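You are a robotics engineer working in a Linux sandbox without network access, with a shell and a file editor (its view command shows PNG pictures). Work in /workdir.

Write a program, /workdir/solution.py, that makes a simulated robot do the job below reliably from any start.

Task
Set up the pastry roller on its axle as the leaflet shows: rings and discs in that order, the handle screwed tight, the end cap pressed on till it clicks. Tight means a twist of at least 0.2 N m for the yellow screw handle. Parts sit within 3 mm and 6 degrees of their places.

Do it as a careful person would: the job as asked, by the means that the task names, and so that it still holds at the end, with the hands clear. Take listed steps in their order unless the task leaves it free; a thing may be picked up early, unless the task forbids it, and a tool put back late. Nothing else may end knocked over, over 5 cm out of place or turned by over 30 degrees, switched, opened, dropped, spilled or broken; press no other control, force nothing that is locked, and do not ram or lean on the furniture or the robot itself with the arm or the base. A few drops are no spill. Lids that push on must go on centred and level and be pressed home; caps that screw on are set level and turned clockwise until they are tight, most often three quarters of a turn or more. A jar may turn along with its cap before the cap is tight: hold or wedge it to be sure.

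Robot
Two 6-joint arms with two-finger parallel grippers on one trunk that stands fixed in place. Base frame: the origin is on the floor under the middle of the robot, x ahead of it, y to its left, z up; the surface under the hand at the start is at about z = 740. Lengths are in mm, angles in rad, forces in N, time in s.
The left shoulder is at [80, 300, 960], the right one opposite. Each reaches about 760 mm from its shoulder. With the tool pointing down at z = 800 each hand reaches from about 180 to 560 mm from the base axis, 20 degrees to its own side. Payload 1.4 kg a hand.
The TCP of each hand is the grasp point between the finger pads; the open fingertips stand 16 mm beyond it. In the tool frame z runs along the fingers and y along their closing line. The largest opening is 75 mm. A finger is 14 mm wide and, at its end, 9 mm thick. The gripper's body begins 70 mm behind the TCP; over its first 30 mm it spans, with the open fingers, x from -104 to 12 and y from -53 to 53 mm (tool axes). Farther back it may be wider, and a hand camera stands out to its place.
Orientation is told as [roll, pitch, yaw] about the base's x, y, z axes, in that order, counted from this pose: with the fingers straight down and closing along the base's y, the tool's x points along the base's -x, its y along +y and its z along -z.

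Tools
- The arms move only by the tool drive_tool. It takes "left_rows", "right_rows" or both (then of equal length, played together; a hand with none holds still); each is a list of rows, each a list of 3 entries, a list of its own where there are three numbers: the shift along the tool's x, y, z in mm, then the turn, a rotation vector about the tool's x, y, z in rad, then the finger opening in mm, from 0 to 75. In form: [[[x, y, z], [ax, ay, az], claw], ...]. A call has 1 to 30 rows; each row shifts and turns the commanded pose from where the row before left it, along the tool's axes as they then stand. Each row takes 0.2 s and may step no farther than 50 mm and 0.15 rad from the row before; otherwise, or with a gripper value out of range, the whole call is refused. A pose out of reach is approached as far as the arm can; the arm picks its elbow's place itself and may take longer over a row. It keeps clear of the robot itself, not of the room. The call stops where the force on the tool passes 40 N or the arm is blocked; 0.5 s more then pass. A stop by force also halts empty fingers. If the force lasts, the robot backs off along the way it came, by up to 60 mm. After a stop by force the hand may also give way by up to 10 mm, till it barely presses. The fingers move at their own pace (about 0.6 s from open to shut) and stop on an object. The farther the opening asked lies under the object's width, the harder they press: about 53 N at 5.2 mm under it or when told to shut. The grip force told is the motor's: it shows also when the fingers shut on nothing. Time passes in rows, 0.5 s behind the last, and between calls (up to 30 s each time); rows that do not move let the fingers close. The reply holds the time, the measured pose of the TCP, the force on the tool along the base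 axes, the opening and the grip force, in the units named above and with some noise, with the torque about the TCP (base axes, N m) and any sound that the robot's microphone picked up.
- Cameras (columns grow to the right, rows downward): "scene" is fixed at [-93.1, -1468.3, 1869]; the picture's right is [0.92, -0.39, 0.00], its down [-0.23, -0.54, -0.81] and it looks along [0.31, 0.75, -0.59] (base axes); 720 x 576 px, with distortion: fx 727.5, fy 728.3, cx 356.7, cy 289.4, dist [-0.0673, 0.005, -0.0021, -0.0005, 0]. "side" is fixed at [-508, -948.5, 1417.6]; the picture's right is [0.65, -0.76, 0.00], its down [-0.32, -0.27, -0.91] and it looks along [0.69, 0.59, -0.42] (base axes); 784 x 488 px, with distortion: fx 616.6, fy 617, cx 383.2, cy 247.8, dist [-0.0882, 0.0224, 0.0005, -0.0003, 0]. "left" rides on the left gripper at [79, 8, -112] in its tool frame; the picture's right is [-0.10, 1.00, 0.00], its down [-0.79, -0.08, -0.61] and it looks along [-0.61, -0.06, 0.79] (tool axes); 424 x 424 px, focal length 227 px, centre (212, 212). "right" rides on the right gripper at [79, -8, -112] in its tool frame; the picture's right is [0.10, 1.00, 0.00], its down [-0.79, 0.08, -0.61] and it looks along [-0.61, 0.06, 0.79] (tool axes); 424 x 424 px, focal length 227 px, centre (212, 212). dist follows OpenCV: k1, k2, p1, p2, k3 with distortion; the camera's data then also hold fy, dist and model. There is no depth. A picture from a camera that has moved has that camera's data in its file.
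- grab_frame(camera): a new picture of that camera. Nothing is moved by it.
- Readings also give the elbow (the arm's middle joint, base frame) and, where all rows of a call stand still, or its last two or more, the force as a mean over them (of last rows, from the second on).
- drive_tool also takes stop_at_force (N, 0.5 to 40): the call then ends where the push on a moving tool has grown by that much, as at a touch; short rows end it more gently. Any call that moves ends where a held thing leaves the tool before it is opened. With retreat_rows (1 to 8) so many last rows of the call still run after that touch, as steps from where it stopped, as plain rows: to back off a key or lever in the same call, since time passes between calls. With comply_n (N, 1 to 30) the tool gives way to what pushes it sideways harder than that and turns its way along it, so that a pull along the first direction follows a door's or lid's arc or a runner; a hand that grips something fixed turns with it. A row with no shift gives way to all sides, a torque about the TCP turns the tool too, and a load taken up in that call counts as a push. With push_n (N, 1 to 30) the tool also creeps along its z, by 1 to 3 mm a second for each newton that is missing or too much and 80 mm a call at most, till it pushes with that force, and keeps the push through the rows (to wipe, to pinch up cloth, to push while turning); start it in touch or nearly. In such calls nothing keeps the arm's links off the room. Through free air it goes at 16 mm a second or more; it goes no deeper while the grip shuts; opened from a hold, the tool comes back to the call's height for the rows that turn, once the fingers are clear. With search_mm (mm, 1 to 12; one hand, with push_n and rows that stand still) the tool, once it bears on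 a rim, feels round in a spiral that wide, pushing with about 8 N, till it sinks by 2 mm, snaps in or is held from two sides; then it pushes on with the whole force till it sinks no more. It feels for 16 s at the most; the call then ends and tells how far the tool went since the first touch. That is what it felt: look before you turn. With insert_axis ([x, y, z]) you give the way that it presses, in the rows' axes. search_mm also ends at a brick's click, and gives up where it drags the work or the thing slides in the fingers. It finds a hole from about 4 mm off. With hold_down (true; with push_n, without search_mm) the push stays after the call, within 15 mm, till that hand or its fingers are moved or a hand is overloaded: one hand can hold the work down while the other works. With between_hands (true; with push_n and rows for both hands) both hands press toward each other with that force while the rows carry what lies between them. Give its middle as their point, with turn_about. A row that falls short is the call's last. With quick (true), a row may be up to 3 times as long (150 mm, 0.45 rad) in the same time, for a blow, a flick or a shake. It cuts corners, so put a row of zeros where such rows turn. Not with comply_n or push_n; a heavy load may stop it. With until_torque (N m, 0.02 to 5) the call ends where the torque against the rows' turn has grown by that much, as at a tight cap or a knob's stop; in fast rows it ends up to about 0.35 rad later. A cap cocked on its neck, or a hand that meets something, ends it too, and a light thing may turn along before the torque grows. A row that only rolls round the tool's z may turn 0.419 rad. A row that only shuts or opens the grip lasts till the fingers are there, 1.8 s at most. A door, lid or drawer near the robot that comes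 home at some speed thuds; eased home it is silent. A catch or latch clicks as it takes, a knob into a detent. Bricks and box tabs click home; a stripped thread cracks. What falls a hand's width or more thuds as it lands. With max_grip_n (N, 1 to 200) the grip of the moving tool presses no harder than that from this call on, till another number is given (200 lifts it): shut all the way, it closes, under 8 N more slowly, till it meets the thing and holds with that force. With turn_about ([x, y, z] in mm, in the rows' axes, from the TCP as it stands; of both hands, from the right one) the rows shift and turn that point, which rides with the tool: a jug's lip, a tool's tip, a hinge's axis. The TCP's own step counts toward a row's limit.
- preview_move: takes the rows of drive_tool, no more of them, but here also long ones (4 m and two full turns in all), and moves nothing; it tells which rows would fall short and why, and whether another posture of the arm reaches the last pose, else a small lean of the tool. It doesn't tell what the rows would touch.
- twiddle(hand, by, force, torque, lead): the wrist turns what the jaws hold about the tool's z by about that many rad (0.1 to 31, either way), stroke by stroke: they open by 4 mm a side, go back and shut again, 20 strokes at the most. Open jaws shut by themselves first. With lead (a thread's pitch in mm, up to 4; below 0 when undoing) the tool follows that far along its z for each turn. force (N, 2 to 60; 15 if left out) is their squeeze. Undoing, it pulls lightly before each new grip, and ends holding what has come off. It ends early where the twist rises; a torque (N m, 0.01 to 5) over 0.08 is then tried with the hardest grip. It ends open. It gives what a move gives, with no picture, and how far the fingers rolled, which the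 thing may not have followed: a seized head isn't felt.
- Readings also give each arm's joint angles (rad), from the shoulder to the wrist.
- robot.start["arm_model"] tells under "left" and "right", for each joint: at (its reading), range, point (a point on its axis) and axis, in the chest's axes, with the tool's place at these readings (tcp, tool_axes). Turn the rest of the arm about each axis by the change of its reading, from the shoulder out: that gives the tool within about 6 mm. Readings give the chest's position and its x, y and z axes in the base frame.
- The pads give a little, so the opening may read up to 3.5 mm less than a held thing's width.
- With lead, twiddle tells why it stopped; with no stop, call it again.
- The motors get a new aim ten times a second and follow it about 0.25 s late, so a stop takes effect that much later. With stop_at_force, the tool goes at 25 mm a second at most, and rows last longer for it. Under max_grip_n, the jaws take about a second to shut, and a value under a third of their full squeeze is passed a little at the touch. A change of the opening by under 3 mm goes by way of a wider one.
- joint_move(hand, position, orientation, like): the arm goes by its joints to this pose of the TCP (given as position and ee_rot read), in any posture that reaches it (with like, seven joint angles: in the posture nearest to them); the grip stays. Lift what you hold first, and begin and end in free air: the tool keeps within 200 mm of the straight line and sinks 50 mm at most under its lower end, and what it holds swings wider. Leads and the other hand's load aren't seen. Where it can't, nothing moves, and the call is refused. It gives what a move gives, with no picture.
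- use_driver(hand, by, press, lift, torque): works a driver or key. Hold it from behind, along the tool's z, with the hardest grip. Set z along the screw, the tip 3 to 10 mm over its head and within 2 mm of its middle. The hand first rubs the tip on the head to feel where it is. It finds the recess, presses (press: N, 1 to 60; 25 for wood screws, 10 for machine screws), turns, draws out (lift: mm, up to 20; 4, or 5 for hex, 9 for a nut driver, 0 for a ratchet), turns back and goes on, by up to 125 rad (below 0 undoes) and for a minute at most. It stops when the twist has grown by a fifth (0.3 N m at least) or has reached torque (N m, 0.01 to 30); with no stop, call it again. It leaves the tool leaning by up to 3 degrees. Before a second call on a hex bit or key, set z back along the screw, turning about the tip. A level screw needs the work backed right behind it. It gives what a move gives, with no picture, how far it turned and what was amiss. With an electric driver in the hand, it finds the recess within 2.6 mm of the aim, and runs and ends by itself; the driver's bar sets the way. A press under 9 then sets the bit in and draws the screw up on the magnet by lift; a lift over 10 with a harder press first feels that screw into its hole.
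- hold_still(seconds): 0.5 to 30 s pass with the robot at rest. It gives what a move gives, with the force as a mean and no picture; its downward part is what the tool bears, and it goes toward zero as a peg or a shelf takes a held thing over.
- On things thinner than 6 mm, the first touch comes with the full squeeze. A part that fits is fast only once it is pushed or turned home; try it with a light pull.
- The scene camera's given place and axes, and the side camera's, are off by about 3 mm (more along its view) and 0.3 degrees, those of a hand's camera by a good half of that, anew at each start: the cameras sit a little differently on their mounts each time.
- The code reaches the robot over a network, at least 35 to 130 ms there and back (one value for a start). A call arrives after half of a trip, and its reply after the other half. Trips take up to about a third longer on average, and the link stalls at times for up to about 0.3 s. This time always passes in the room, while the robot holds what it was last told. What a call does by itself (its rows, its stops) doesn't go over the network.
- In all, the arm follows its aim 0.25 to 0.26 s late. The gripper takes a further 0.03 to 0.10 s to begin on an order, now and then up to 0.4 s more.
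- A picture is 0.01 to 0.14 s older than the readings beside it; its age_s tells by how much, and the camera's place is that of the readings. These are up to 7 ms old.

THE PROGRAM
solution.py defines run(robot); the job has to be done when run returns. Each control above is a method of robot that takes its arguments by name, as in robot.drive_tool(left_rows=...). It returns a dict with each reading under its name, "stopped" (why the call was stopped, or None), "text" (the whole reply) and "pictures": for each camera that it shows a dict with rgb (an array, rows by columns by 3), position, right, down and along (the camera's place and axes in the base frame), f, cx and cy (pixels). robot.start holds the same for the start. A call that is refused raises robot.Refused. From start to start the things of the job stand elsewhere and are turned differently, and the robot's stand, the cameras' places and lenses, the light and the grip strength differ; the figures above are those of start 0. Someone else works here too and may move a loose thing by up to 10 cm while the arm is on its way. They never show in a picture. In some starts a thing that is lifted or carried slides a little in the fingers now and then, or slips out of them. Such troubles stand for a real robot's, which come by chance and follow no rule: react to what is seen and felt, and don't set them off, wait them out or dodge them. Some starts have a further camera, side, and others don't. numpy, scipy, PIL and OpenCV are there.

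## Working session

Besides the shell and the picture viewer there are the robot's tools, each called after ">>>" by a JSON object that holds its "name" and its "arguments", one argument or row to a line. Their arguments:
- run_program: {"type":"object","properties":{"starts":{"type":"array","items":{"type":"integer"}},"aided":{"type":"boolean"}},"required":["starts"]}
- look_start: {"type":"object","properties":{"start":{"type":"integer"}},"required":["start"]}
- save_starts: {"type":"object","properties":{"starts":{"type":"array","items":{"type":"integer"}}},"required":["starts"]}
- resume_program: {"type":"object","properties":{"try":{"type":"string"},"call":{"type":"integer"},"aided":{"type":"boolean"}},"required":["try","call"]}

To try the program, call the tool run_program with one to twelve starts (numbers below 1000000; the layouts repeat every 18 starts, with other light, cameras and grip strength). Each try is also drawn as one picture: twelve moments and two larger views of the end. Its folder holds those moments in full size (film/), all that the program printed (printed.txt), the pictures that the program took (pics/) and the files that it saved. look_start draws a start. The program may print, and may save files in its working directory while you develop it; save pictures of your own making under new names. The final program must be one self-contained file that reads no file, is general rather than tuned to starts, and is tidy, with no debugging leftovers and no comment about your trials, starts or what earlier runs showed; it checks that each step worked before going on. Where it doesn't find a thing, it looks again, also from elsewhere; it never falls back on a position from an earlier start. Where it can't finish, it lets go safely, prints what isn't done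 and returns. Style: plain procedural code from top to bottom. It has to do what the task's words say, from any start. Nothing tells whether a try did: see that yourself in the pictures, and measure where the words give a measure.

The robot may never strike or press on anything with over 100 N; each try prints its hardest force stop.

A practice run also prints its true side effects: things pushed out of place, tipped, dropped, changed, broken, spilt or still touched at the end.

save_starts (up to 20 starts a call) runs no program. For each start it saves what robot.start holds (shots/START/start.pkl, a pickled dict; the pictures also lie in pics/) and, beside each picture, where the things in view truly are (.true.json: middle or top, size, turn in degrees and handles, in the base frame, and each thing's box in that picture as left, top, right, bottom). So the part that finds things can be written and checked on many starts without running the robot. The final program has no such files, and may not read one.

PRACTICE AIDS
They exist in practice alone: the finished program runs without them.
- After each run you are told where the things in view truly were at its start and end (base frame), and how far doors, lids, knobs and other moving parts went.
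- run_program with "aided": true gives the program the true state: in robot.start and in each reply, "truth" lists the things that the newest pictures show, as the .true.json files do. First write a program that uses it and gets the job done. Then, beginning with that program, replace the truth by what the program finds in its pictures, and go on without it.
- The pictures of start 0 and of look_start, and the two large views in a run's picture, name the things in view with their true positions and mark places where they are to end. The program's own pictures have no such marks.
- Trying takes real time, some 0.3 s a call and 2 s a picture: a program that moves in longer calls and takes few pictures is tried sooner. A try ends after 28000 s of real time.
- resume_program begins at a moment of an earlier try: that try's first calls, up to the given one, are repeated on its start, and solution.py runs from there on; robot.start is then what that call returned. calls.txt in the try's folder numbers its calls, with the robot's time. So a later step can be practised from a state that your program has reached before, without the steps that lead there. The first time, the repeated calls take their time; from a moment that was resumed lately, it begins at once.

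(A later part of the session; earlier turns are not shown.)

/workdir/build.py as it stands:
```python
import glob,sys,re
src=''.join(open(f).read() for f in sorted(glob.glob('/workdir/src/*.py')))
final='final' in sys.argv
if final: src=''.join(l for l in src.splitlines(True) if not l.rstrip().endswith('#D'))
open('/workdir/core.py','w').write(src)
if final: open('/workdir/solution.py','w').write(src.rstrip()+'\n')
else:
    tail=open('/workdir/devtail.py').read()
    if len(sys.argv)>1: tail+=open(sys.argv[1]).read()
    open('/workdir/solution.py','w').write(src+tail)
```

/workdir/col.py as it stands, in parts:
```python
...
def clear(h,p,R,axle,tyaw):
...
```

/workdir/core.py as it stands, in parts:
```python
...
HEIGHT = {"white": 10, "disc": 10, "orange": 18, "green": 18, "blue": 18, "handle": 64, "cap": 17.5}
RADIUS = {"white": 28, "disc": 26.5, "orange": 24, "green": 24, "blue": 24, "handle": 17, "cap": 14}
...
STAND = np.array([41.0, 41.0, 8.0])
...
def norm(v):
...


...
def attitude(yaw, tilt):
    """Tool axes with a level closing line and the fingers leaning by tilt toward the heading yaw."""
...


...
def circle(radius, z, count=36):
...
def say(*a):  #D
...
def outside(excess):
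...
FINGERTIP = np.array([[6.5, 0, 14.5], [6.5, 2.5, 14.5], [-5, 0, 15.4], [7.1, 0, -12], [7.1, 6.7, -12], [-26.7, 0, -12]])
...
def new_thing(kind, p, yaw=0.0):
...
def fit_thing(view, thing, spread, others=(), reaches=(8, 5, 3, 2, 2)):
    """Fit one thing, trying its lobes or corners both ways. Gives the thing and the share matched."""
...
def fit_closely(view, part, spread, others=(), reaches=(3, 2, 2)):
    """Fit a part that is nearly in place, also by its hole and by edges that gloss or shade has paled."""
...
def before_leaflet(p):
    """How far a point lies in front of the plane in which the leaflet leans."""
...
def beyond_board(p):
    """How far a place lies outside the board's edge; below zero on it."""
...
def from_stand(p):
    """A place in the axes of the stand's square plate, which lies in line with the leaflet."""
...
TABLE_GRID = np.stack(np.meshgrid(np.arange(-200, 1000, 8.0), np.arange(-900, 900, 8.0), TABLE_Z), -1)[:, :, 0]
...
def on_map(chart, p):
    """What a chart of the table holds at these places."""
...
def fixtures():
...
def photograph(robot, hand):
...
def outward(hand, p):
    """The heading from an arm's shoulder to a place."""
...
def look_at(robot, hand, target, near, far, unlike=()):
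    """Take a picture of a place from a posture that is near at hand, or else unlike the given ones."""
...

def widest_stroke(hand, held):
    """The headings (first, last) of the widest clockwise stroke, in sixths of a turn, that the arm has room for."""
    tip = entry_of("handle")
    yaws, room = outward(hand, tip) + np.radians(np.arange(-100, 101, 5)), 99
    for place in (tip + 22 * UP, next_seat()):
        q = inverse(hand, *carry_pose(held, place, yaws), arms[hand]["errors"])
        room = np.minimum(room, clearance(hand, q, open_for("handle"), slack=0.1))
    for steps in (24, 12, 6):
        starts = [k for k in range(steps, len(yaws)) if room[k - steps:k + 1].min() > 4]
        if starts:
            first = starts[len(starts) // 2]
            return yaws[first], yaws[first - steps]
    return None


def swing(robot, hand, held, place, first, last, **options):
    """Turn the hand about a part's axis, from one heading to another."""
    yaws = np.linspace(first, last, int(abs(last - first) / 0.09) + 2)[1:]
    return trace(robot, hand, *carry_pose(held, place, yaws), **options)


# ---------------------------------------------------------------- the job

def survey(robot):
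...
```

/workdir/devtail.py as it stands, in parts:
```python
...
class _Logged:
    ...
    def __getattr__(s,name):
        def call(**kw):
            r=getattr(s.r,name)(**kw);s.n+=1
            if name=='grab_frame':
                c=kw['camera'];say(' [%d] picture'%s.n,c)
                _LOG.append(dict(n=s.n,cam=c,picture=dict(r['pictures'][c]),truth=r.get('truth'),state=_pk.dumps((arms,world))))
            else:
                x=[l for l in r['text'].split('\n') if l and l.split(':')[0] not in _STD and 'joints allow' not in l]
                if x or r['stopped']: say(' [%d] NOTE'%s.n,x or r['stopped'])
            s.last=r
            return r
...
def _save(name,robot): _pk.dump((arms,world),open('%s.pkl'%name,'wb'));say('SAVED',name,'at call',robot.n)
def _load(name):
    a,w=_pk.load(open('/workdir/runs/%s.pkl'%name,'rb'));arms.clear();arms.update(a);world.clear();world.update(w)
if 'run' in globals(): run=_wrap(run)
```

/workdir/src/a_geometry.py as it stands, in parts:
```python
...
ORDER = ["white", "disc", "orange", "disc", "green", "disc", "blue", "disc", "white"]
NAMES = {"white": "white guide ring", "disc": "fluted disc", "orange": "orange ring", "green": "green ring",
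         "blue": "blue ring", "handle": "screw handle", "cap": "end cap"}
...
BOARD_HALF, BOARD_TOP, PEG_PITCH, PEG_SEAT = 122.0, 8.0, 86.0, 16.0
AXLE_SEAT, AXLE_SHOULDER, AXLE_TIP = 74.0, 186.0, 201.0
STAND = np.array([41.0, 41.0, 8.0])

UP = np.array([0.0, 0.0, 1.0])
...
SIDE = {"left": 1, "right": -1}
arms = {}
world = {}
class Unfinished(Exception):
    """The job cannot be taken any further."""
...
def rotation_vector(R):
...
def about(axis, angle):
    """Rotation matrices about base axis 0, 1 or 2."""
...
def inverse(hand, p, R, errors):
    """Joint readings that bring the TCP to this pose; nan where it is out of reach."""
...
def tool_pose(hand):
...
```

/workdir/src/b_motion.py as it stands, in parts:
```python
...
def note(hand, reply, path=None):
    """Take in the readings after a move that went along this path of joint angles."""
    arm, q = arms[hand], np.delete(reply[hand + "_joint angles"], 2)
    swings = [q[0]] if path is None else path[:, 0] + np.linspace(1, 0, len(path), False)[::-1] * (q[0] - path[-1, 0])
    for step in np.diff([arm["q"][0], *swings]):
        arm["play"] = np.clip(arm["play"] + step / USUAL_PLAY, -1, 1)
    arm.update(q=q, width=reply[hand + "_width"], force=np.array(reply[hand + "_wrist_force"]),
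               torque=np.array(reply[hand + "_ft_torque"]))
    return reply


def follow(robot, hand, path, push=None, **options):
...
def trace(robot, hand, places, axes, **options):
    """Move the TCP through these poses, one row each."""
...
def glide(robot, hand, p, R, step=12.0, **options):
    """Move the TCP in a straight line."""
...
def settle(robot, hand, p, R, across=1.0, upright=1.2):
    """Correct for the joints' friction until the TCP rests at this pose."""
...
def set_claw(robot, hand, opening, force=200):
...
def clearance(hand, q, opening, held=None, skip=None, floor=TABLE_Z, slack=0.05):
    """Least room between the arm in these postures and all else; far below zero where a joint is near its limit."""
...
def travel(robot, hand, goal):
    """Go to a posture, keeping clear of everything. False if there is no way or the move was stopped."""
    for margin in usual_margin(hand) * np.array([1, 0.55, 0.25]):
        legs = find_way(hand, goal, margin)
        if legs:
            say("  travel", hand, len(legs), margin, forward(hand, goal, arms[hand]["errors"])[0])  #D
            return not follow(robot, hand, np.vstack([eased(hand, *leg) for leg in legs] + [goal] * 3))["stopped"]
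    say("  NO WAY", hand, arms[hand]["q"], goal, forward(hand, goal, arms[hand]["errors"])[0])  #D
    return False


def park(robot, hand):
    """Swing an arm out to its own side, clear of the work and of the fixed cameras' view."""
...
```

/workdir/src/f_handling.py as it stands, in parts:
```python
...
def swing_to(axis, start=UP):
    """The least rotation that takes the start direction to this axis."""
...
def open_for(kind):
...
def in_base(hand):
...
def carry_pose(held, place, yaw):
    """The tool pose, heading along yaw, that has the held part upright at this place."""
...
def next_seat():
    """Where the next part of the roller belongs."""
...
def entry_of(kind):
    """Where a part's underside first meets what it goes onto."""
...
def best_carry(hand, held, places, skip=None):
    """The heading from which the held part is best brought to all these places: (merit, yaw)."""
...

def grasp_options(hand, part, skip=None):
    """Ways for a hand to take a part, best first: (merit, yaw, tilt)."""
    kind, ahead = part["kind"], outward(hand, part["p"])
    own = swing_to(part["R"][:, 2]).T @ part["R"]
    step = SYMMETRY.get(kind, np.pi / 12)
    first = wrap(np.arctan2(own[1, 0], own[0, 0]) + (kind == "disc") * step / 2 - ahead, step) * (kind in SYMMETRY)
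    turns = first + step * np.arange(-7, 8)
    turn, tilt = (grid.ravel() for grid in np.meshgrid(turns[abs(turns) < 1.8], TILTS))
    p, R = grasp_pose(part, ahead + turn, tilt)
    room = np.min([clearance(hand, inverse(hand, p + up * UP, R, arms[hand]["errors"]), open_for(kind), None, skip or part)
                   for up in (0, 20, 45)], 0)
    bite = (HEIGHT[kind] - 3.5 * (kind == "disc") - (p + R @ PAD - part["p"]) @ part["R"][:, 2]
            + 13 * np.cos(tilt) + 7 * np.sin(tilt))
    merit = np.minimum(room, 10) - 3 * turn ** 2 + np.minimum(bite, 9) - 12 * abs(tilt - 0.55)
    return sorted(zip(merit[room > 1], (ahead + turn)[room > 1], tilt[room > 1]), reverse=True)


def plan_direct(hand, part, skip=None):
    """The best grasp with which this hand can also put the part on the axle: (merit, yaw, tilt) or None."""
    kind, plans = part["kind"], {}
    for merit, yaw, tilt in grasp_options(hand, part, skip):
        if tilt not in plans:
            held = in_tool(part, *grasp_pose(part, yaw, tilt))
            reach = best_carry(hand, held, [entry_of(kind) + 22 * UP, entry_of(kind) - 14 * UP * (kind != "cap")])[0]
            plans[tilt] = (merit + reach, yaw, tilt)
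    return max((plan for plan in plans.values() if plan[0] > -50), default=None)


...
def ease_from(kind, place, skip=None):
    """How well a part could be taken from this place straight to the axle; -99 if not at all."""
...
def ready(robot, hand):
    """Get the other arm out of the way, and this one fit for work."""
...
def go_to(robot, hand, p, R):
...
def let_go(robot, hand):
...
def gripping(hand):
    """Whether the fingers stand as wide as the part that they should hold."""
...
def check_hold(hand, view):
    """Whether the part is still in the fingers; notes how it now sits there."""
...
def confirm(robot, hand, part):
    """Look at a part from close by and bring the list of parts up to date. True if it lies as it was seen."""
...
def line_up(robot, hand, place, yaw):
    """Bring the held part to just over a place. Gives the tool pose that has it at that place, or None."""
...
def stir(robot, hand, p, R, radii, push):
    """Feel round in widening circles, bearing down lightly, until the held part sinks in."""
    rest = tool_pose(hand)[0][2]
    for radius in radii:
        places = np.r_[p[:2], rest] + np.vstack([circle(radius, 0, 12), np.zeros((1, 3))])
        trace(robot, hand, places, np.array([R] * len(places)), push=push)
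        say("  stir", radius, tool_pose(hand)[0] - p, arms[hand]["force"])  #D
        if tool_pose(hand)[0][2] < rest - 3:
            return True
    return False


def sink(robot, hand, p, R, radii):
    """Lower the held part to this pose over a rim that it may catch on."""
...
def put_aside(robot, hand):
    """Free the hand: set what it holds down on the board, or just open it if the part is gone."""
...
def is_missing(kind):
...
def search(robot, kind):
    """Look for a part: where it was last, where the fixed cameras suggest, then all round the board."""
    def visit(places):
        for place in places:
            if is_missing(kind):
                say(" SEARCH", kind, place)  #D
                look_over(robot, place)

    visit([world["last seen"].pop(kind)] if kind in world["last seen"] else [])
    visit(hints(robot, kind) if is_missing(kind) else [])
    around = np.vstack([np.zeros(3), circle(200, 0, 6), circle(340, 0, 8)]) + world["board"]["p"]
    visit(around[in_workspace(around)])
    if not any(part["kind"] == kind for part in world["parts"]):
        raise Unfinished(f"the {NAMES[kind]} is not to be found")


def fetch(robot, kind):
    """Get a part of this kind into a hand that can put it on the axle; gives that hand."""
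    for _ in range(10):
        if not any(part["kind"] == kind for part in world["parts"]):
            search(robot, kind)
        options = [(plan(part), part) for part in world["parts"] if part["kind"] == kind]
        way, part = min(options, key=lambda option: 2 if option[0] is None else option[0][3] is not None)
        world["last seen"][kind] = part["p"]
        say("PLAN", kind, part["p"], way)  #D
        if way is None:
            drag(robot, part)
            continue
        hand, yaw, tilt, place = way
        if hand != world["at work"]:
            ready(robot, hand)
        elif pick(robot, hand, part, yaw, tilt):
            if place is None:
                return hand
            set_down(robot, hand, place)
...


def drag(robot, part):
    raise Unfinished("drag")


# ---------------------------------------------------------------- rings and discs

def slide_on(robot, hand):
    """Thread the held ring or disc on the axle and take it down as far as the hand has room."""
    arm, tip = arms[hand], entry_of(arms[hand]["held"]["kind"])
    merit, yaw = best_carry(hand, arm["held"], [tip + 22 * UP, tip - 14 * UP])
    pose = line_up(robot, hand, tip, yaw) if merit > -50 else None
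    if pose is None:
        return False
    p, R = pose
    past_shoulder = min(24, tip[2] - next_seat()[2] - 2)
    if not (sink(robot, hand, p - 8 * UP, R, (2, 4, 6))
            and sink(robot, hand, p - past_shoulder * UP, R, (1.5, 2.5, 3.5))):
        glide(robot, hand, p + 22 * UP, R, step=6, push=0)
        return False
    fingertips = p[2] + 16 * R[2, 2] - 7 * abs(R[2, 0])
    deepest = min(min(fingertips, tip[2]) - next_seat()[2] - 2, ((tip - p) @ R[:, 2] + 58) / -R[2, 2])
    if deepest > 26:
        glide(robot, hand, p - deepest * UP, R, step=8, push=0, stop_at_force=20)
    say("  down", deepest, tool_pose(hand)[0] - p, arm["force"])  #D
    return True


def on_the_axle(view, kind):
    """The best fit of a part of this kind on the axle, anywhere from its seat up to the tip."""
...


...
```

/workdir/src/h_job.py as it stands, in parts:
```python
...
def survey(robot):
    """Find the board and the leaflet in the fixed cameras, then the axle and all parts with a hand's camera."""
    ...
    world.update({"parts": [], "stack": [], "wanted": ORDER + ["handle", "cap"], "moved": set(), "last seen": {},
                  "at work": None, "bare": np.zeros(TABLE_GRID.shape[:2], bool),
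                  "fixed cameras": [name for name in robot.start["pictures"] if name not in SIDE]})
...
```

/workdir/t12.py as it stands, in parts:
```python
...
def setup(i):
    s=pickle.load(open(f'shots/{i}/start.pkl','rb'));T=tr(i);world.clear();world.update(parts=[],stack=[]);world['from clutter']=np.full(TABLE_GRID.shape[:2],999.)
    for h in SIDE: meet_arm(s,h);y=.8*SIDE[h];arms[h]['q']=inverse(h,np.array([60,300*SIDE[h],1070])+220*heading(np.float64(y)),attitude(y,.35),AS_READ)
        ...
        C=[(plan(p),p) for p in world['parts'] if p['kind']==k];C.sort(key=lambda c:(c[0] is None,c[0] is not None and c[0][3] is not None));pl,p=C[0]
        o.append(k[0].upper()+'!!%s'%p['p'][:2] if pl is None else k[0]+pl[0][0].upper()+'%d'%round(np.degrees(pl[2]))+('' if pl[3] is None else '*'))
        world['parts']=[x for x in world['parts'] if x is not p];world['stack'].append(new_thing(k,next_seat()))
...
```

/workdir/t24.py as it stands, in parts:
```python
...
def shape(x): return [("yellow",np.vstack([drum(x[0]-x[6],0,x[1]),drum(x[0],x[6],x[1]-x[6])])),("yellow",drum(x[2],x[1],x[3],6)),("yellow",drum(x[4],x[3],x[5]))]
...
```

```bash
cd /workdir; python3 - <<'E'
s=open('src/f_handling.py').read()
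i=s.index('def on_the_axle(view, kind):')
s=s[:i].rstrip()+'\n\n'
s=s.replace("# ---------------------------------------------------------------- rings and discs","# ---------------------------------------------------------------- putting parts on")
s=s.replace('''        if not any(part["kind"] == kind for part in world["parts"]):
            search(robot, kind)
        options''','''        if is_missing(kind):
            search(robot, kind)
        options''')
s=s.replace('''            reach = best_carry(hand, held, [entry_of(kind) + 22 * UP, entry_of(kind) - 14 * UP * (kind != "cap")])[0]
            plans[tilt] = (merit + reach, yaw, tilt)
''','''            plans[tilt] = (merit + onto_axle(hand, held)[0], yaw, tilt)
''')
s=s.replace('''def grasp_options(hand, part, skip=None):''','''def widest_stroke(hand, held):
    """The widest clockwise stroke of the handle, in whole sixths of a turn: (merit, first heading, last heading)."""
    yaws, room = outward(hand, next_seat()) + np.radians(np.arange(-100, 101, 5)), 99
    for place in (entry_of("handle") + 22 * UP, entry_of("handle") - 13 * UP):
        q = inverse(hand, *carry_pose(held, place, yaws), arms[hand]["errors"])
        room = np.minimum(room, clearance(hand, q, open_for("handle"), slack=0.1))
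    for steps in (24, 12):
        starts = [k for k in range(steps, len(yaws)) if room[k - steps:k + 1].min() > 4]
        if starts:
            first = starts[len(starts) // 2]
            return steps - 20 + min(len(starts), 3), yaws[first], yaws[first - steps]
    return -99, None, None


def onto_axle(hand, held):
    """How well, and from which heading, the held part can be put on the axle; the merit is -99 if not at all."""
    kind = held["kind"]
    if kind == "handle":
        return widest_stroke(hand, held)[:2]
    return best_carry(hand, held, [entry_of(kind) + 22 * UP, entry_of(kind) - (7 if kind == "cap" else 14) * UP])


def grasp_options(hand, part, skip=None):''')
s=s.replace('''    arm, tip = arms[hand], entry_of(arms[hand]["held"]["kind"])
    merit, yaw = best_carry(hand, arm["held"], [tip + 22 * UP, tip - 14 * UP])
    pose = line_up(robot, hand, tip, yaw) if merit > -50 else None
    if pose is None:
        return False
    p, R = pose
    past_shoulder''','''    tip = entry_of(arms[hand]["held"]["kind"])
    past_shoulder''')
s=s.replace("def slide_on(robot, hand):","def slide_on(robot, hand, p, R):")
s=s.replace('''        glide(robot, hand, p + 22 * UP, R, step=6, push=0)
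        return False
    fingertips = p[2] + 16 * R[2, 2] - 7 * abs(R[2, 0])
    deepest''','''        return False
    fingertips = p[2] + 16 * R[2, 2] - 7 * abs(R[2, 0])
    deepest''')
s=s.replace('''tool_pose(hand)[0] - p, arm["force"])  #D
    return True''','''tool_pose(hand)[0] - p, arms[hand]["force"])  #D
    return True''')
open('src/f_handling.py','w').write(s)
E
cat > src/g_screwing.py <<'E'

def swing(robot, hand, place, R, step=0.11, **options):
    """Turn the hand about the upright axis through a place, until it has these tool axes."""
    turn = rotation_vector(R @ tool_pose(hand)[1].T)[2]
    axes = about(2, np.linspace(-turn, 0, int(abs(turn) / step) + 2)[1:]) @ R
    return trace(robot, hand, place - axes @ arms[hand]["held"]["p"], axes, **options)


def twist_borne(robot, hand, place):
    """The torque that the gripped handle sets against a small, steady clockwise turn of the hand's aim."""
    axes = about(2, -np.minimum(0.025 * np.arange(1, 8), 0.1)) @ tool_pose(hand)[1]
    trace(robot, hand, place - axes @ arms[hand]["held"]["p"], axes, push=0)
    torque = arms[hand]["torque"][2]
    glide(robot, hand, *tool_pose(hand), push=0)
    return torque


def screw_on(robot, hand, p, R):
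    """Start the held handle on the thread, then turn it stroke by stroke until it is tight."""
    arm, tip = arms[hand], entry_of("handle")
    _, first, last = widest_stroke(hand, arm["held"])
    stroke = np.pi / 3 if first is None else first - last
    ahead = about(2, -stroke) @ R
    sink(robot, hand, p - 8 * UP, R, (2, 4))
    place = np.r_[tip[:2], in_base(hand)["p"][2]]
    cocked = swing(robot, hand, place, ahead, push=4, until_torque=0.4)["stopped"]
    friction = [arm["torque"][2]]
    say("  thread", cocked, in_base(hand)["p"] - tip, arm["force"], arm["torque"])  #D
    if cocked or not check_hold(hand, photograph(robot, hand)) or in_base(hand)["p"][2] > tip[2] - 3.5:
        swing(robot, hand, place, about(2, 0.1) @ R, push=0)
        return False
    place = next_seat() + 4 * UP
    for _ in range(int(10 * 2 * np.pi / stroke)):
        set_claw(robot, hand, open_for("handle"))
        swing(robot, hand, place, R)
        settle(robot, hand, place - R @ arm["held"]["p"], R, across=1.2, upright=2.5)
        set_claw(robot, hand, 0)
        if not gripping(hand):
            return False
        for _ in range(4):
            if not swing(robot, hand, place, ahead, push=4, until_torque=0.3)["stopped"]:
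                friction.append(arm["torque"][2])
                say("  stroke", len(friction), in_base(hand)["p"] - place, arm["force"], arm["torque"], arm["width"])  #D
                break
            twist = twist_borne(robot, hand, place) - np.median(friction)
            say("  twist", twist, np.median(friction))  #D
            if twist > TIGHT:
                return True
    let_go(robot, hand)
    raise Unfinished("the screw handle does not get tight")


def press_on(robot, hand, p, R):
    """Set the held cap on the handle's spigot and press harder and harder until it clicks."""
    world["heard"] = ""
    if not sink(robot, hand, p - 7 * UP, R, (2, 4)):
        return False
    seat = np.r_[p[:2], tool_pose(hand)[0][2]]
    for force in (10, 15, 20, 25, 30):
        trace(robot, hand, np.array([seat] * 5), np.array([R] * 5), push=force)
        say("  press", force, tool_pose(hand)[0] - p, arms[hand]["force"], world["heard"])  #D
        clicked = "snap" in world["heard"] or "click" in world["heard"]
        if clicked:
            break
    trace(robot, hand, np.array([seat] * 3), np.array([R] * 3), push=0)
    return clicked


def put_on(robot, hand):
    """Take the held part to the axle and fit it. Where that fails the hand backs off, still holding what it has."""
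    kind = arms[hand]["held"]["kind"]
    merit, yaw = onto_axle(hand, arms[hand]["held"])
    pose = line_up(robot, hand, entry_of(kind), yaw) if merit > -50 else None
    if pose is None:
        return False
    if {"handle": screw_on, "cap": press_on}.get(kind, slide_on)(robot, hand, *pose):
        return True
    glide(robot, hand, pose[0] + 22 * UP, pose[1], step=6, push=0)
    return False


def seat_of(kind):
    return next_seat() - SPIGOT * UP * (kind == "cap")


def on_the_axle(view, kind):
    """The best fit of a part of this kind on the axle, anywhere from its seat up to where it enters."""
    seat, fits = seat_of(kind), []
    for rise in np.arange(0, entry_of(kind)[2] - seat[2] + 3, 4):
        part, share = fit_thing(view, new_thing(kind, seat + rise * UP), [1, 1, 2, 0.02, 0.02, 0.1], fixtures(), (3, 2))
        part = fit_closely(view, part, [1, 1, 1, 0.02, 0.02, 0.1], fixtures())
        fits.append({**part, "score": min(part["score"], share + 0.3), "level": False})
        if fits[0]["score"] > 0.75:
            break
    best = max(fits, key=lambda fit: fit["score"])
    say("  on axle", kind, best["p"] - seat, best["R"][:, 2], "%.2f" % best["score"], len(fits))  #D
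    return best


def check_seat(robot, hand, kind, view):
    """Whether a part has reached its seat, by up to three views. One that hangs at the tip counts as loose again."""
    fits, views = [], [view] if view else []
    for attempt in range(3):
        if len(views) <= len(fits):
            view = look_at(robot, hand, seat_of(kind), 190, 300, [view["q"] for view in views])
            views += [view] if view else []
        fits += [on_the_axle(view, kind) for view in views[len(fits):]]
        if fits and fits[-1]["score"] > 0.55 and fits[-1]["p"][2] < seat_of(kind)[2] + 3:
            world["stack"].append({**fits[-1], "p": seat_of(kind), "R": swing_to(UP, fits[-1]["R"][:, 2]) @ fits[-1]["R"]})
            world["wanted"].remove(kind)
            return True
    best = max(fits, key=lambda fit: fit["score"], default={"score": 0})
    if best["score"] > 0.7:
        if kind == "handle" or best["p"][2] < entry_of(kind)[2] - 25:
            raise Unfinished(f"the {NAMES[kind]} is stuck short of its seat")
        world["parts"].append(best)
    return False


def mount(robot, kind):
    """Put the next part on the roller and see that it sits in its place."""
    for _ in range(6):
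        hand = fetch(robot, kind)
        if put_on(robot, hand):
            let_go(robot, hand)
            if check_seat(robot, hand, kind, photograph(robot, hand)):
                return
        else:
            put_aside(robot, hand)
            if kind in ORDER and is_missing(kind) and check_seat(robot, hand, kind, None):
                return
    raise Unfinished(f"the {NAMES[kind]} does not go on")

E
cat >> src/h_job.py <<'E'


def stand_back(robot):
    """Set down what a hand still holds and take both arms clear of the work."""
    for hand in SIDE:
        try:
            if arms[hand]["held"]:
                put_aside(robot, hand)
            if "from clutter" in world and not arms[hand]["held"]:
                park(robot, hand)
        except (Unfinished, robot.Refused) as trouble:
            print(f"The {hand} arm stays where it is: {trouble}.")


def run(robot):
    try:
        survey(robot)
        for kind in ORDER + ["handle", "cap"]:
            _save("a_%d" % len(world["stack"]), robot)  #D
            mount(robot, kind)
        print("The roller is set up.")
    except (Unfinished, robot.Refused) as trouble:
        say(_tb.format_exc())  #D
        print(f"Not finished: {trouble}. Still to go on: {', '.join(NAMES[kind] for kind in world['wanted'])}.")
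    stand_back(robot)
E
python3 - <<'E'
s=open('/workdir/src/a_geometry.py').read()
s=s.replace("AXLE_SEAT, AXLE_SHOULDER, AXLE_TIP = 74.0, 186.0, 201.0\n","AXLE_SEAT, AXLE_TIP, SPIGOT = 74.0, 201.0, 7.0\nTIGHT = 0.35  # N m: the twist that the handle must bear, with a margin over the 0.2 asked for\n")
open('/workdir/src/a_geometry.py','w').write(s)
s=open('/workdir/src/b_motion.py').read()
s=s.replace('''               torque=np.array(reply[hand + "_ft_torque"]))
''','''               torque=np.array(reply[hand + "_ft_torque"]))
    world["heard"] += reply["text"].partition("heard:")[2].partition("\\n")[0]
''')
open('/workdir/src/b_motion.py','w').write(s)
s=open('/workdir/src/h_job.py').read()
s=s.replace('"at work": None, ','"at work": None, "heard": "", ')
open('/workdir/src/h_job.py','w').write(s)
s=open('/workdir/devtail.py').read()
s=s.replace("if l and l.split(':')[0] not in _STD and 'joints allow' not in l]","if l and l.split(':')[0] not in _STD and 'joints allow' not in l and 'mean force' not in l]")
s=s.replace("world.clear();world.update(w)","world.clear();world.update({'heard':'',**w})")
open('/workdir/devtail.py','w').write(s)
E
grep -n AXLE_SHOULDER src/*.py; python3 build.py; python3 t12.py 1 2 7 8 12
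python3 - <<'E'
import cv2,numpy as np
T=[cv2.resize(cv2.imread(f'/workdir/shots/{i}/pics/000_scene.png')[130:370,250:570],None,fx=2.4,fy=2.4,interpolation=cv2.INTER_CUBIC) for i in (2,7)]
cv2.imwrite('/workdir/v/a.png',np.hstack(T))
E
```

```text
1 wR30 dR50 oL35 dR30 gR30 dR30 bL35 dR30 wR35 hR45 cL40 2s
2 wR30 dR30 O!![716. -43.] dR30 gR30 dR30 bR45 dR30 wR30 hL50 cR45 6s
7 wR20 dR30 O!![710. -29.] dR30 G!![581. -67.] dR30 bR30 dR30 wR35 hL50 cR30 4s
8 wR30 dR30 oL35 dR30 gR35 dR40 bR30 dR30 wR45 hR45 cL40 2s
12 wR30 dR50 oR40 dR30 gL30 dR40 bL30 dR30 wL30 hL45 cL30 2s
```

View /workdir/v/a.png

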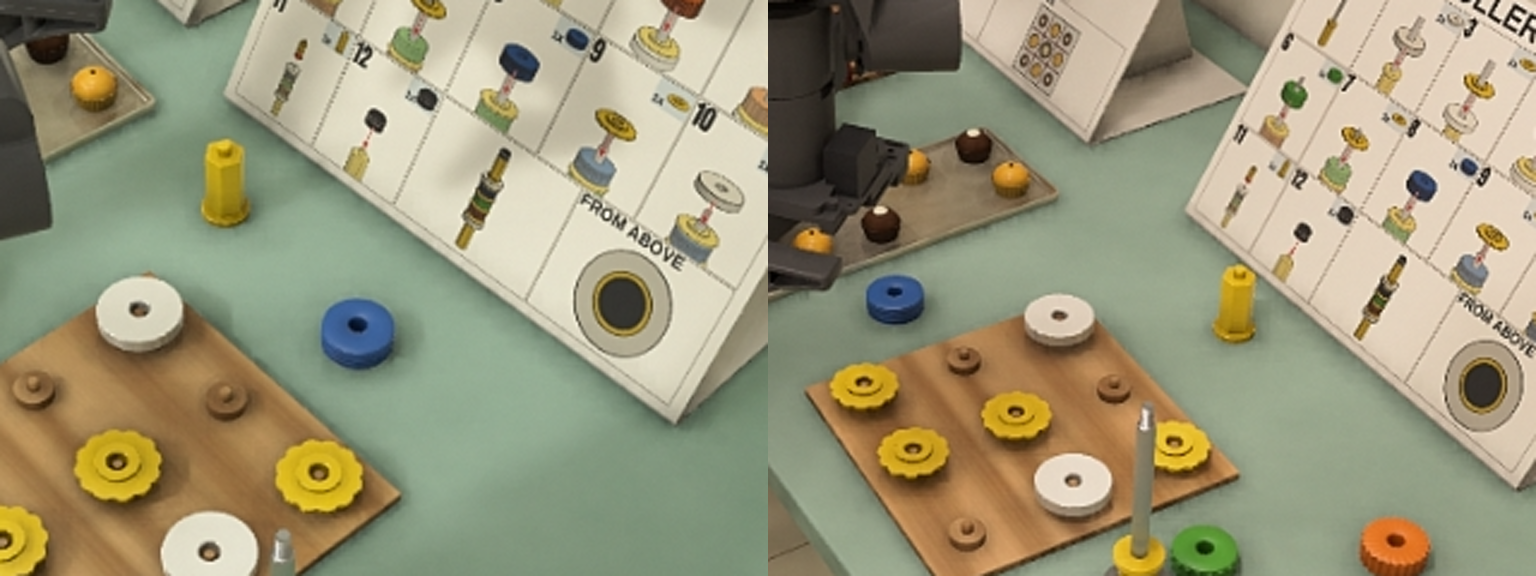

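```bash
cd /workdir; python3 - <<'E'
s=open('src/f_handling.py').read()
old=s[s.index("def drag(robot, part):"):s.index("# ---------------------------------------------------------------- putting parts on")]
s=s.replace(old,'')
new='''def slides_freely(part, pull):
    """Whether a part can slide this far over the table without meeting anything."""
    way = part["p"] + np.linspace(0.2, 1, 9)[:, None] * pull
    room = [beyond_board(way), outside(abs(from_stand(way)[:, :2]) - STAND[:2]), before_leaflet(way),
            on_map(world["from clutter"], way) * on_map(world["bare"], way)]
    room += [norm((way - other["p"])[:, :2]) - RADIUS[other["kind"]] for other in world["parts"] if other is not part]
    return np.min(room) > RADIUS[part["kind"]] + 3


def hooked(part, R):
    """The TCP's place when a corner of the shut fingertips rests in a ring's hole."""
    return part["p"] + max(HEIGHT[part["kind"]] - 6, 4) * UP - R @ FINGERTIP[0]


def plan_drag(part):
    """How a fingertip can draw a ring to where it can be gripped: (hand, tool axes, pull) or None."""
    pulls = [pull for length in (45, 70, 100) for pull in circle(length, 0, 16) if slides_freely(part, pull)]
    gains = [ease_from(part["kind"], part["p"] + pull, part) - norm(pull) / 20 for pull in pulls]
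    turn, tilt, roll = (grid.ravel() for grid in np.meshgrid(np.arange(-1.2, 1.3, 0.15), np.arange(0.3, 1.1, 0.08),
                                                             np.arange(-0.6, 0.7, 0.15)))
    best = (-30, None)
    for hand in SIDE:
        R = attitude(outward(hand, part["p"]) + turn, tilt) @ about(2, roll)

        def room(shift, axes):
            q = inverse(hand, hooked(part, axes) + shift, axes, arms[hand]["errors"])
            return clearance(hand, q, 0, None, part, slack=0.03)

        R = R[np.minimum(room(0 * UP, R), room(45 * UP, R)) > 1]
        for gain, pull in zip(gains, pulls) if len(R) else []:
            least = np.min([room(shift, R) for shift in (0 * UP, pull / 2, pull, pull + 30 * UP)], 0)
            merit = np.where(least > 1, gain + np.minimum(least, 12) - 20 * abs(R[:, 2, 1]), -99)
            if merit.max() > best[0]:
                best = (merit.max(), (hand, R[np.argmax(merit)], pull))
    return best[1]


def drag(robot, part):
    """Draw a ring that no hand can grip to a better place, with a fingertip in its hole."""
    way = plan_drag(part) if part["kind"] in ORDER else None
    if way is None:
        raise Unfinished(f"the {NAMES[part['kind']]} lies out of reach")
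    hand, R, pull = way
    say("DRAG", hand, part["p"], pull, R[:, 2], R[2, 1])  #D
    if hand != world["at work"]:
        return ready(robot, hand)
    arms[hand]["claw"] = 60
    if not (go_to(robot, hand, hooked(part, R) + 45 * UP, R) and confirm(robot, hand, part)):
        return
    set_claw(robot, hand, 0, force=10)
    p = hooked(part, R)
    glide(robot, hand, p + 12 * UP, R)
    settle(robot, hand, p + 12 * UP, R, across=1.5, upright=3)
    glide(robot, hand, p, R, step=4, push=3)
    say("  hooked", tool_pose(hand)[0] - p, arms[hand]["force"])  #D
    glide(robot, hand, p + pull, R, step=4, push=3)
    say("  drawn", tool_pose(hand)[0] - p - pull, arms[hand]["force"])  #D
    glide(robot, hand, p + pull + 40 * UP, R, step=8)
    part["p"] = world["last seen"][part["kind"]] = part["p"] + pull
    set_claw(robot, hand, 60)
    confirm(robot, hand, part)


def fetch(robot, kind):'''
s=s.replace("def fetch(robot, kind):",new)
open('src/f_handling.py','w').write(s)
s=open('t12.py').read()
s=s.replace("world['from clutter']=","world['bare']=np.ones(TABLE_GRID.shape[:2],bool);world['from clutter']=")
s=s.replace("        o.append(k[0].upper()+'!!%s'%p['p'][:2] if pl is None","        if pl is None:\n            d=plan_drag(p);print(k,d and (d[0],d[1][:,2],d[1][2,1],d[2]))\n        o.append(k[0].upper()+'!!%s'%p['p'][:2] if pl is None")
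open('t12.py','w').write(s)
E
python3 build.py; python3 t12.py 2 7
```

```text
orange ('right', array([ 0.7,  0.4, -0.6]), np.float64(0.35125994046856124), array([-26.8, -64.7,   0. ]))
2 wR30 dR30 O!![716. -43.] dR30 gR30 dR30 bR45 dR30 wR30 hL50 cR45 5s
orange ('left', array([ 0.6, -0.6, -0.5]), np.float64(0.48113638111323953), array([-31.8, -31.8,   0. ]))
green ('left', array([ 0.2, -0.7, -0.7]), np.float64(0.11325057730807647), array([31.8, 31.8,  0. ]))
7 wR20 dR30 O!![710. -29.] dR30 G!![581. -67.] dR30 bR30 dR30 wR35 hL50 cR30 9s
```

>>> {"name": "run_program", "arguments": {
  "starts": [20,25,19,22,26,27],
  "aided": true
}}

```text
start 20: the program ran to its end; ended at 719 s after 383 calls; force stops 0; side effects: none; picture: runs/015_start20/film.png
truly, at the start (base frame, mm): white guide ring middle [455.0, -4.0, 761.0], turned -40.0 degrees; yellow fluted disc middle [268.0, 42.0, 761.0], turned -40.0 degrees; orange ribbed ring middle [716.0, -43.0, 749.0], turned -180.0 degrees; yellow fluted disc middle [389.0, 52.0, 761.0], turned -40.0 degrees; green dotted ring middle [631.0, -115.0, 749.0], turned -90.0 degrees; yellow fluted disc middle [510.0, 62.0, 761.0], turned -40.0 degrees; blue grooved ring middle [520.0, 187.0, 749.0], turned -17.0 degrees; yellow fluted disc middle [333.0, -14.0, 761.0], turned -40.0 degrees; white guide ring middle [380.0, 173.0, 761.0], turned -40.0 degrees; yellow screw handle middle [416.0, 293.0, 772.0], turned 58.0 degrees; black end cap middle [513.0, -174.0, 749.0], turned -75.0 degrees; brown cocoa cookie middle [257.0, 436.0, 757.0], turned -45.0 degrees; yellow pineapple cookie middle [304.0, 389.0, 757.0], turned -45.0 degrees; yellow pineapple cookie middle [211.0, 389.0, 757.0],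 turned -45.0 degrees; white sugar cookie middle [164.0, 342.0, 757.0], turned -45.0 degrees; leaflet middle [275.0, 696.0, 873.0], turned -45.0 degrees
truly, at the end (base frame, mm): white guide ring middle [509.0, -102.0, 819.0], turned -24.0 degrees; yellow fluted disc middle [509.0, -102.0, 884.0], turned -112.0 degrees; orange ribbed ring middle [509.0, -102.0, 843.0], turned -180.0 degrees; yellow fluted disc middle [509.0, -102.0, 857.0], turned -51.0 degrees; green dotted ring middle [509.0, -102.0, 870.0], turned -96.0 degrees; yellow fluted disc middle [509.0, -102.0, 912.0], turned -122.0 degrees; blue grooved ring middle [509.0, -102.0, 898.0], turned -50.0 degrees; yellow fluted disc middle [509.0, -102.0, 829.0], turned -54.0 degrees; white guide ring middle [509.0, -102.0, 922.0], turned -157.0 degrees; yellow screw handle middle [509.0, -102.0, 966.0], turned 52.0 degrees; black end cap middle [513.0, -174.0, 749.0], turned -75.0 degrees; brown cocoa cookie middle [257.0, 436.0, 757.0], turned -45.0 degrees; yellow pineapple cookie middle [211.0, 389.0, 757.0], turned -45.0 degrees; yellow pineapple cookie middle [304.0, 389.0, 757.0], turned -45.0 degrees; white sugar cookie middle [164.0, 342.0, 757.0], turned -45.0 degrees; leaflet middle [275.0, 696.0, 873.0], turned -45.0 degrees
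Not finished: the screw handle is not to be found. Still to go on: screw handle, end cap.

start 25: the program ran to its end; ended at 422 s after 198 calls; force stops 0; side effects: none; picture: runs/015_start25/film.png
truly, at the start (base frame, mm): white guide ring middle [479.0, -29.0, 761.0], turned -48.0 degrees; yellow fluted disc middle [300.0, 41.0, 761.0], turned -48.0 degrees; orange ribbed ring middle [710.0, -29.0, 749.0], turned 80.0 degrees; yellow fluted disc middle [421.0, 35.0, 761.0], turned -48.0 degrees; green dotted ring middle [581.0, -67.0, 749.0], turned 28.0 degrees; yellow fluted disc middle [542.0, 28.0, 761.0], turned -48.0 degrees; blue grooved ring middle [286.0, 166.0, 749.0], turned -138.0 degrees; yellow fluted disc middle [357.0, -23.0, 761.0], turned -48.0 degrees; white guide ring middle [427.0, 156.0, 761.0], turned -48.0 degrees; yellow screw handle middle [564.0, 201.0, 772.0], turned -72.0 degrees; black end cap middle [523.0, -252.0, 749.0], turned -42.0 degrees; brown cocoa cookie middle [153.0, 167.0, 757.0], turned -45.0 degrees; yellow pineapple cookie middle [199.0, 214.0, 757.0], turned -45.0 degrees; brown cocoa cookie middle [246.0, 260.0, 757.0], turned -45.0 degrees; yellow pineapple cookie middle [106.0, 214.0, 757.0], turned -45.0 degrees; brown cocoa cookie middle [153.0, 260.0, 757.0], turned -45.0 degrees
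truly, at the end (base frame, mm): white guide ring middle [545.0, -137.0, 819.0], turned -105.0 degrees; yellow fluted disc middle [299.0, 41.0, 761.0], turned -48.0 degrees; orange ribbed ring middle [545.0, -137.0, 843.0], turned 119.0 degrees; yellow fluted disc middle [545.0, -137.0, 829.0], turned -92.0 degrees; green dotted ring middle [581.0, -67.0, 749.0], turned 28.0 degrees; yellow fluted disc middle [541.0, 28.0, 761.0], turned -48.0 degrees; blue grooved ring middle [286.0, 166.0, 749.0], turned -138.0 degrees; yellow fluted disc middle [544.0, -137.0, 857.0], turned -86.0 degrees; white guide ring middle [427.0, 156.0, 761.0], turned -48.0 degrees; yellow screw handle middle [564.0, 201.0, 772.0], turned -72.0 degrees; black end cap middle [523.0, -252.0, 749.0], turned -42.0 degrees; leaflet middle [310.0, 661.0, 873.0], turned -45.0 degrees; brown cocoa cookie middle [293.0, 400.0, 757.0], turned -45.0 degrees; yellow pineapple cookie middle [246.0, 354.0, 757.0], turned -45.0 degrees; red divider strip middle [113.0, 570.0, 760.0], turned -45.0 degrees; red divider strip middle [89.0, 546.0, 760.0], turned -45.0 degrees
Not finished: the green ring lies out of reach. Still to go on: green ring, fluted disc, blue ring, fluted disc, white guide ring, screw handle, end cap.

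start 19: the program ran to its end; ended at 675 s after 390 calls; force stops 0; side effects: none; picture: runs/015_start19/film.png
truly, at the start (base frame, mm): white guide ring middle [414.0, 55.0, 761.0], turned -41.0 degrees; yellow fluted disc middle [228.0, 104.0, 761.0], turned -41.0 degrees; orange ribbed ring middle [443.0, 287.0, 749.0], turned 53.0 degrees; yellow fluted disc middle [349.0, 111.0, 761.0], turned -41.0 degrees; green dotted ring middle [336.0, -60.0, 754.0], turned -30.0 degrees; yellow fluted disc middle [471.0, 119.0, 761.0], turned -41.0 degrees; blue grooved ring middle [528.0, 233.0, 749.0], turned -140.0 degrees; yellow fluted disc middle [292.0, 47.0, 761.0], turned -41.0 degrees; white guide ring middle [341.0, 233.0, 761.0], turned -41.0 degrees; yellow screw handle middle [588.0, 70.0, 772.0], turned -118.0 degrees; black end cap middle [660.0, 45.0, 749.0], turned 178.0 degrees; wooden peg board middle [349.0, 111.0, 751.0], turned -41.0 degrees; roller axle middle [474.0, -66.0, 844.0], turned -45.0 degrees; brown cocoa cookie middle [175.0, 331.0, 757.0], turned -45.0 degrees; yellow pineapple cookie middle [129.0, 284.0, 757.0], turned -45.0 degrees; long cookie tray middle [152.0, 354.0, 744.0], turned -45.0 degrees
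truly, at the end (base frame, mm): white guide ring middle [474.0, -67.0, 922.0], turned -49.0 degrees; yellow fluted disc middle [474.0, -67.0, 912.0], turned -85.0 degrees; orange ribbed ring middle [474.0, -66.0, 843.0], turned 14.0 degrees; yellow fluted disc middle [473.0, -66.0, 829.0], turned -83.0 degrees; green dotted ring middle [474.0, -66.0, 870.0], turned -15.0 degrees; yellow fluted disc middle [474.0, -66.0, 857.0], turned -99.0 degrees; blue grooved ring middle [474.0, -67.0, 898.0], turned 141.0 degrees; yellow fluted disc middle [474.0, -66.0, 884.0], turned 27.0 degrees; white guide ring middle [473.0, -66.0, 819.0], turned -104.0 degrees; yellow screw handle middle [474.0, -66.0, 967.0], turned 60.0 degrees; black end cap middle [660.0, 45.0, 749.0], turned 178.0 degrees; brown cocoa cookie middle [222.0, 471.0, 757.0], turned -45.0 degrees; yellow pineapple cookie middle [175.0, 424.0, 757.0], turned -45.0 degrees; yellow pineapple cookie middle [269.0, 424.0, 757.0], turned -45.0 degrees; white sugar cookie middle [129.0, 378.0, 757.0], turned -45.0 degrees; brown cocoa cookie middle [175.0, 331.0, 757.0], turned -45.0 degrees
Not finished: the screw handle is not to be found. Still to go on: screw handle, end cap.

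start 22: the program ran to its end; ended at 968 s after 524 calls; force stops 0; side effects: none; picture: runs/015_start22/film.png
truly, at the start (base frame, mm): white guide ring middle [436.0, 2.0, 761.0], turned -91.0 degrees; yellow fluted disc middle [352.0, 175.0, 761.0], turned -91.0 degrees; orange ribbed ring middle [614.0, -83.0, 749.0], turned 44.0 degrees; yellow fluted disc middle [437.0, 88.0, 761.0], turned -91.0 degrees; green dotted ring middle [584.0, 94.0, 749.0], turned -162.0 degrees; yellow fluted disc middle [522.0, 1.0, 761.0], turned -91.0 degrees; blue grooved ring middle [604.0, 187.0, 749.0], turned -92.0 degrees; yellow fluted disc middle [351.0, 89.0, 761.0], turned -91.0 degrees; white guide ring middle [524.0, 173.0, 761.0], turned -91.0 degrees; yellow screw handle middle [270.0, 23.0, 772.0], turned 89.0 degrees; black end cap middle [472.0, -199.0, 749.0], turned 97.0 degrees; roller axle middle [388.0, -132.0, 844.0], turned -90.0 degrees; wooden peg board middle [437.0, 88.0, 751.0], turned -91.0 degrees; brown cocoa cookie middle [326.0, 360.0, 757.0], turned -90.0 degrees; yellow pineapple cookie middle [392.0, 360.0, 757.0], turned -90.0 degrees; brown cocoa cookie middle [458.0, 360.0, 757.0], turned -90.0 degrees
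truly, at the end (base frame, mm): white guide ring middle [388.0, -132.0, 923.0], turned -115.0 degrees; yellow fluted disc middle [388.0, -132.0, 829.0], turned -113.0 degrees; orange ribbed ring middle [388.0, -132.0, 843.0], turned 45.0 degrees; yellow fluted disc middle [388.0, -132.0, 913.0], turned -127.0 degrees; green dotted ring middle [388.0, -132.0, 871.0], turned 143.0 degrees; yellow fluted disc middle [388.0, -132.0, 885.0], turned -104.0 degrees; blue grooved ring middle [388.0, -132.0, 899.0], turned -139.0 degrees; yellow fluted disc middle [388.0, -132.0, 857.0], turned -113.0 degrees; white guide ring middle [388.0, -132.0, 819.0], turned -112.0 degrees; yellow screw handle middle [388.0, -132.0, 960.0], turned 34.0 degrees; black end cap middle [388.0, -132.0, 992.0], turned 140.0 degrees; yellow pineapple cookie middle [326.0, 426.0, 757.0], turned -90.0 degrees; brown cocoa cookie middle [326.0, 360.0, 757.0], turned -90.0 degrees; brown cocoa cookie middle [392.0, 426.0, 757.0], turned -90.0 degrees; yellow pineapple cookie middle [392.0, 360.0, 757.0], turned -90.0 degrees; clear gift box middle [383.0, 578.0, 758.0], turned -90.0 degrees
The roller is set up.

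start 26: the program ran to its end; ended at 711 s after 318 calls; force stops 0; side effects: none; picture: runs/015_start26/film.png
truly, at the start (base frame, mm): white guide ring middle [450.0, 92.0, 761.0], turned -45.0 degrees; yellow fluted disc middle [267.0, 153.0, 761.0], turned -45.0 degrees; orange ribbed ring middle [622.0, 186.0, 749.0], turned -73.0 degrees; yellow fluted disc middle [389.0, 153.0, 761.0], turned -45.0 degrees; green dotted ring middle [411.0, -30.0, 753.0], turned -168.0 degrees; yellow fluted disc middle [510.0, 153.0, 761.0], turned -45.0 degrees; blue grooved ring middle [305.0, 8.0, 749.0], turned -107.0 degrees; yellow fluted disc middle [328.0, 92.0, 761.0], turned -45.0 degrees; white guide ring middle [389.0, 275.0, 761.0], turned -45.0 degrees; yellow screw handle middle [603.0, -45.0, 772.0], turned 76.0 degrees; black end cap middle [509.0, 308.0, 749.0], turned 41.0 degrees; wooden peg board middle [389.0, 153.0, 751.0], turned -45.0 degrees; roller axle middle [509.0, -31.0, 844.0], turned -45.0 degrees; yellow pineapple cookie middle [164.0, 320.0, 757.0], turned -45.0 degrees; brown cocoa cookie middle [117.0, 273.0, 757.0], turned -45.0 degrees; brown cocoa cookie middle [211.0, 366.0, 757.0], turned -45.0 degrees
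truly, at the end (base frame, mm): white guide ring middle [444.0, 89.0, 764.0], turned -58.0 degrees; yellow fluted disc middle [260.0, 151.0, 761.0], turned -48.0 degrees; orange ribbed ring middle [622.0, 186.0, 749.0], turned -73.0 degrees; yellow fluted disc middle [381.0, 146.0, 761.0], turned -47.0 degrees; green dotted ring middle [442.0, -97.0, 749.0], turned -171.0 degrees; yellow fluted disc middle [503.0, 141.0, 761.0], turned -47.0 degrees; blue grooved ring middle [305.0, 8.0, 749.0], turned -107.0 degrees; yellow fluted disc middle [318.0, 88.0, 761.0], turned -47.0 degrees; white guide ring middle [394.0, 32.0, 762.0], turned -46.0 degrees; yellow screw handle middle [603.0, -45.0, 772.0], turned 76.0 degrees; black end cap middle [509.0, 308.0, 749.0], turned 41.0 degrees; yellow pineapple cookie middle [211.0, 460.0, 757.0], turned -45.0 degrees; white sugar cookie middle [164.0, 413.0, 757.0], turned -45.0 degrees; brown cocoa cookie middle [257.0, 506.0, 757.0], turned -45.0 degrees; brown cocoa cookie middle [211.0, 366.0, 757.0], turned -45.0 degrees; yellow pineapple cookie middle [304.0, 460.0, 757.0], turned -45.0 degrees
Not finished: the white guide ring cannot be picked up. Still to go on: white guide ring, fluted disc, orange ring, fluted disc, green ring, fluted disc, blue ring, fluted disc, white guide ring, screw handle, end cap.

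start 27: the program ran to its end; ended at 680 s after 333 calls; force stops 0; side effects: none; picture: runs/015_start27/film.png
truly, at the start (base frame, mm): white guide ring middle [358.0, -364.0, 761.0], turned -88.0 degrees; yellow fluted disc middle [267.0, -195.0, 761.0], turned -88.0 degrees; orange ribbed ring middle [404.0, -83.0, 749.0], turned 27.0 degrees; yellow fluted disc middle [355.0, -278.0, 761.0], turned -88.0 degrees; green dotted ring middle [270.0, -472.0, 749.0], turned 46.0 degrees; yellow fluted disc middle [444.0, -361.0, 761.0], turned -88.0 degrees; blue grooved ring middle [574.0, -297.0, 749.0], turned -92.0 degrees; yellow fluted disc middle [269.0, -281.0, 761.0], turned -88.0 degrees; white guide ring middle [438.0, -190.0, 761.0], turned -88.0 degrees; yellow screw handle middle [442.0, -540.0, 772.0], turned -149.0 degrees; black end cap middle [560.0, -515.0, 749.0], turned 168.0 degrees; roller axle middle [338.0, -482.0, 844.0], turned -90.0 degrees; clear gift box middle [333.0, 228.0, 758.0], turned -90.0 degrees; wooden peg board middle [355.0, -278.0, 751.0], turned -88.0 degrees; red divider strip middle [467.0, 323.0, 760.0], turned -90.0 degrees; red divider strip middle [500.0, 323.0, 760.0], turned -90.0 degrees
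truly, at the end (base frame, mm): white guide ring middle [338.0, -482.0, 819.0], turned -92.0 degrees; yellow fluted disc middle [338.0, -482.0, 857.0], turned -170.0 degrees; orange ribbed ring middle [337.0, -482.0, 843.0], turned -40.0 degrees; yellow fluted disc middle [338.0, -482.0, 885.0], turned -152.0 degrees; green dotted ring middle [338.0, -482.0, 871.0], turned 31.0 degrees; yellow fluted disc middle [338.0, -482.0, 913.0], turned -81.0 degrees; blue grooved ring middle [338.0, -482.0, 899.0], turned -128.0 degrees; yellow fluted disc middle [337.0, -482.0, 829.0], turned -170.0 degrees; white guide ring middle [338.0, -482.0, 923.0], turned -125.0 degrees; yellow screw handle middle [338.0, -482.0, 960.0], turned -144.0 degrees; black end cap middle [338.0, -482.0, 993.0], turned 158.0 degrees; roller axle middle [338.0, -482.0, 844.0], turned -92.0 degrees; wooden peg board middle [354.0, -279.0, 751.0], turned -88.0 degrees; clear gift box middle [333.0, 228.0, 758.0], turned -90.0 degrees; red divider strip middle [467.0, 323.0, 760.0], turned -90.0 degrees; red divider strip middle [500.0, 323.0, 760.0], turned -90.0 degrees
The roller is set up.
```

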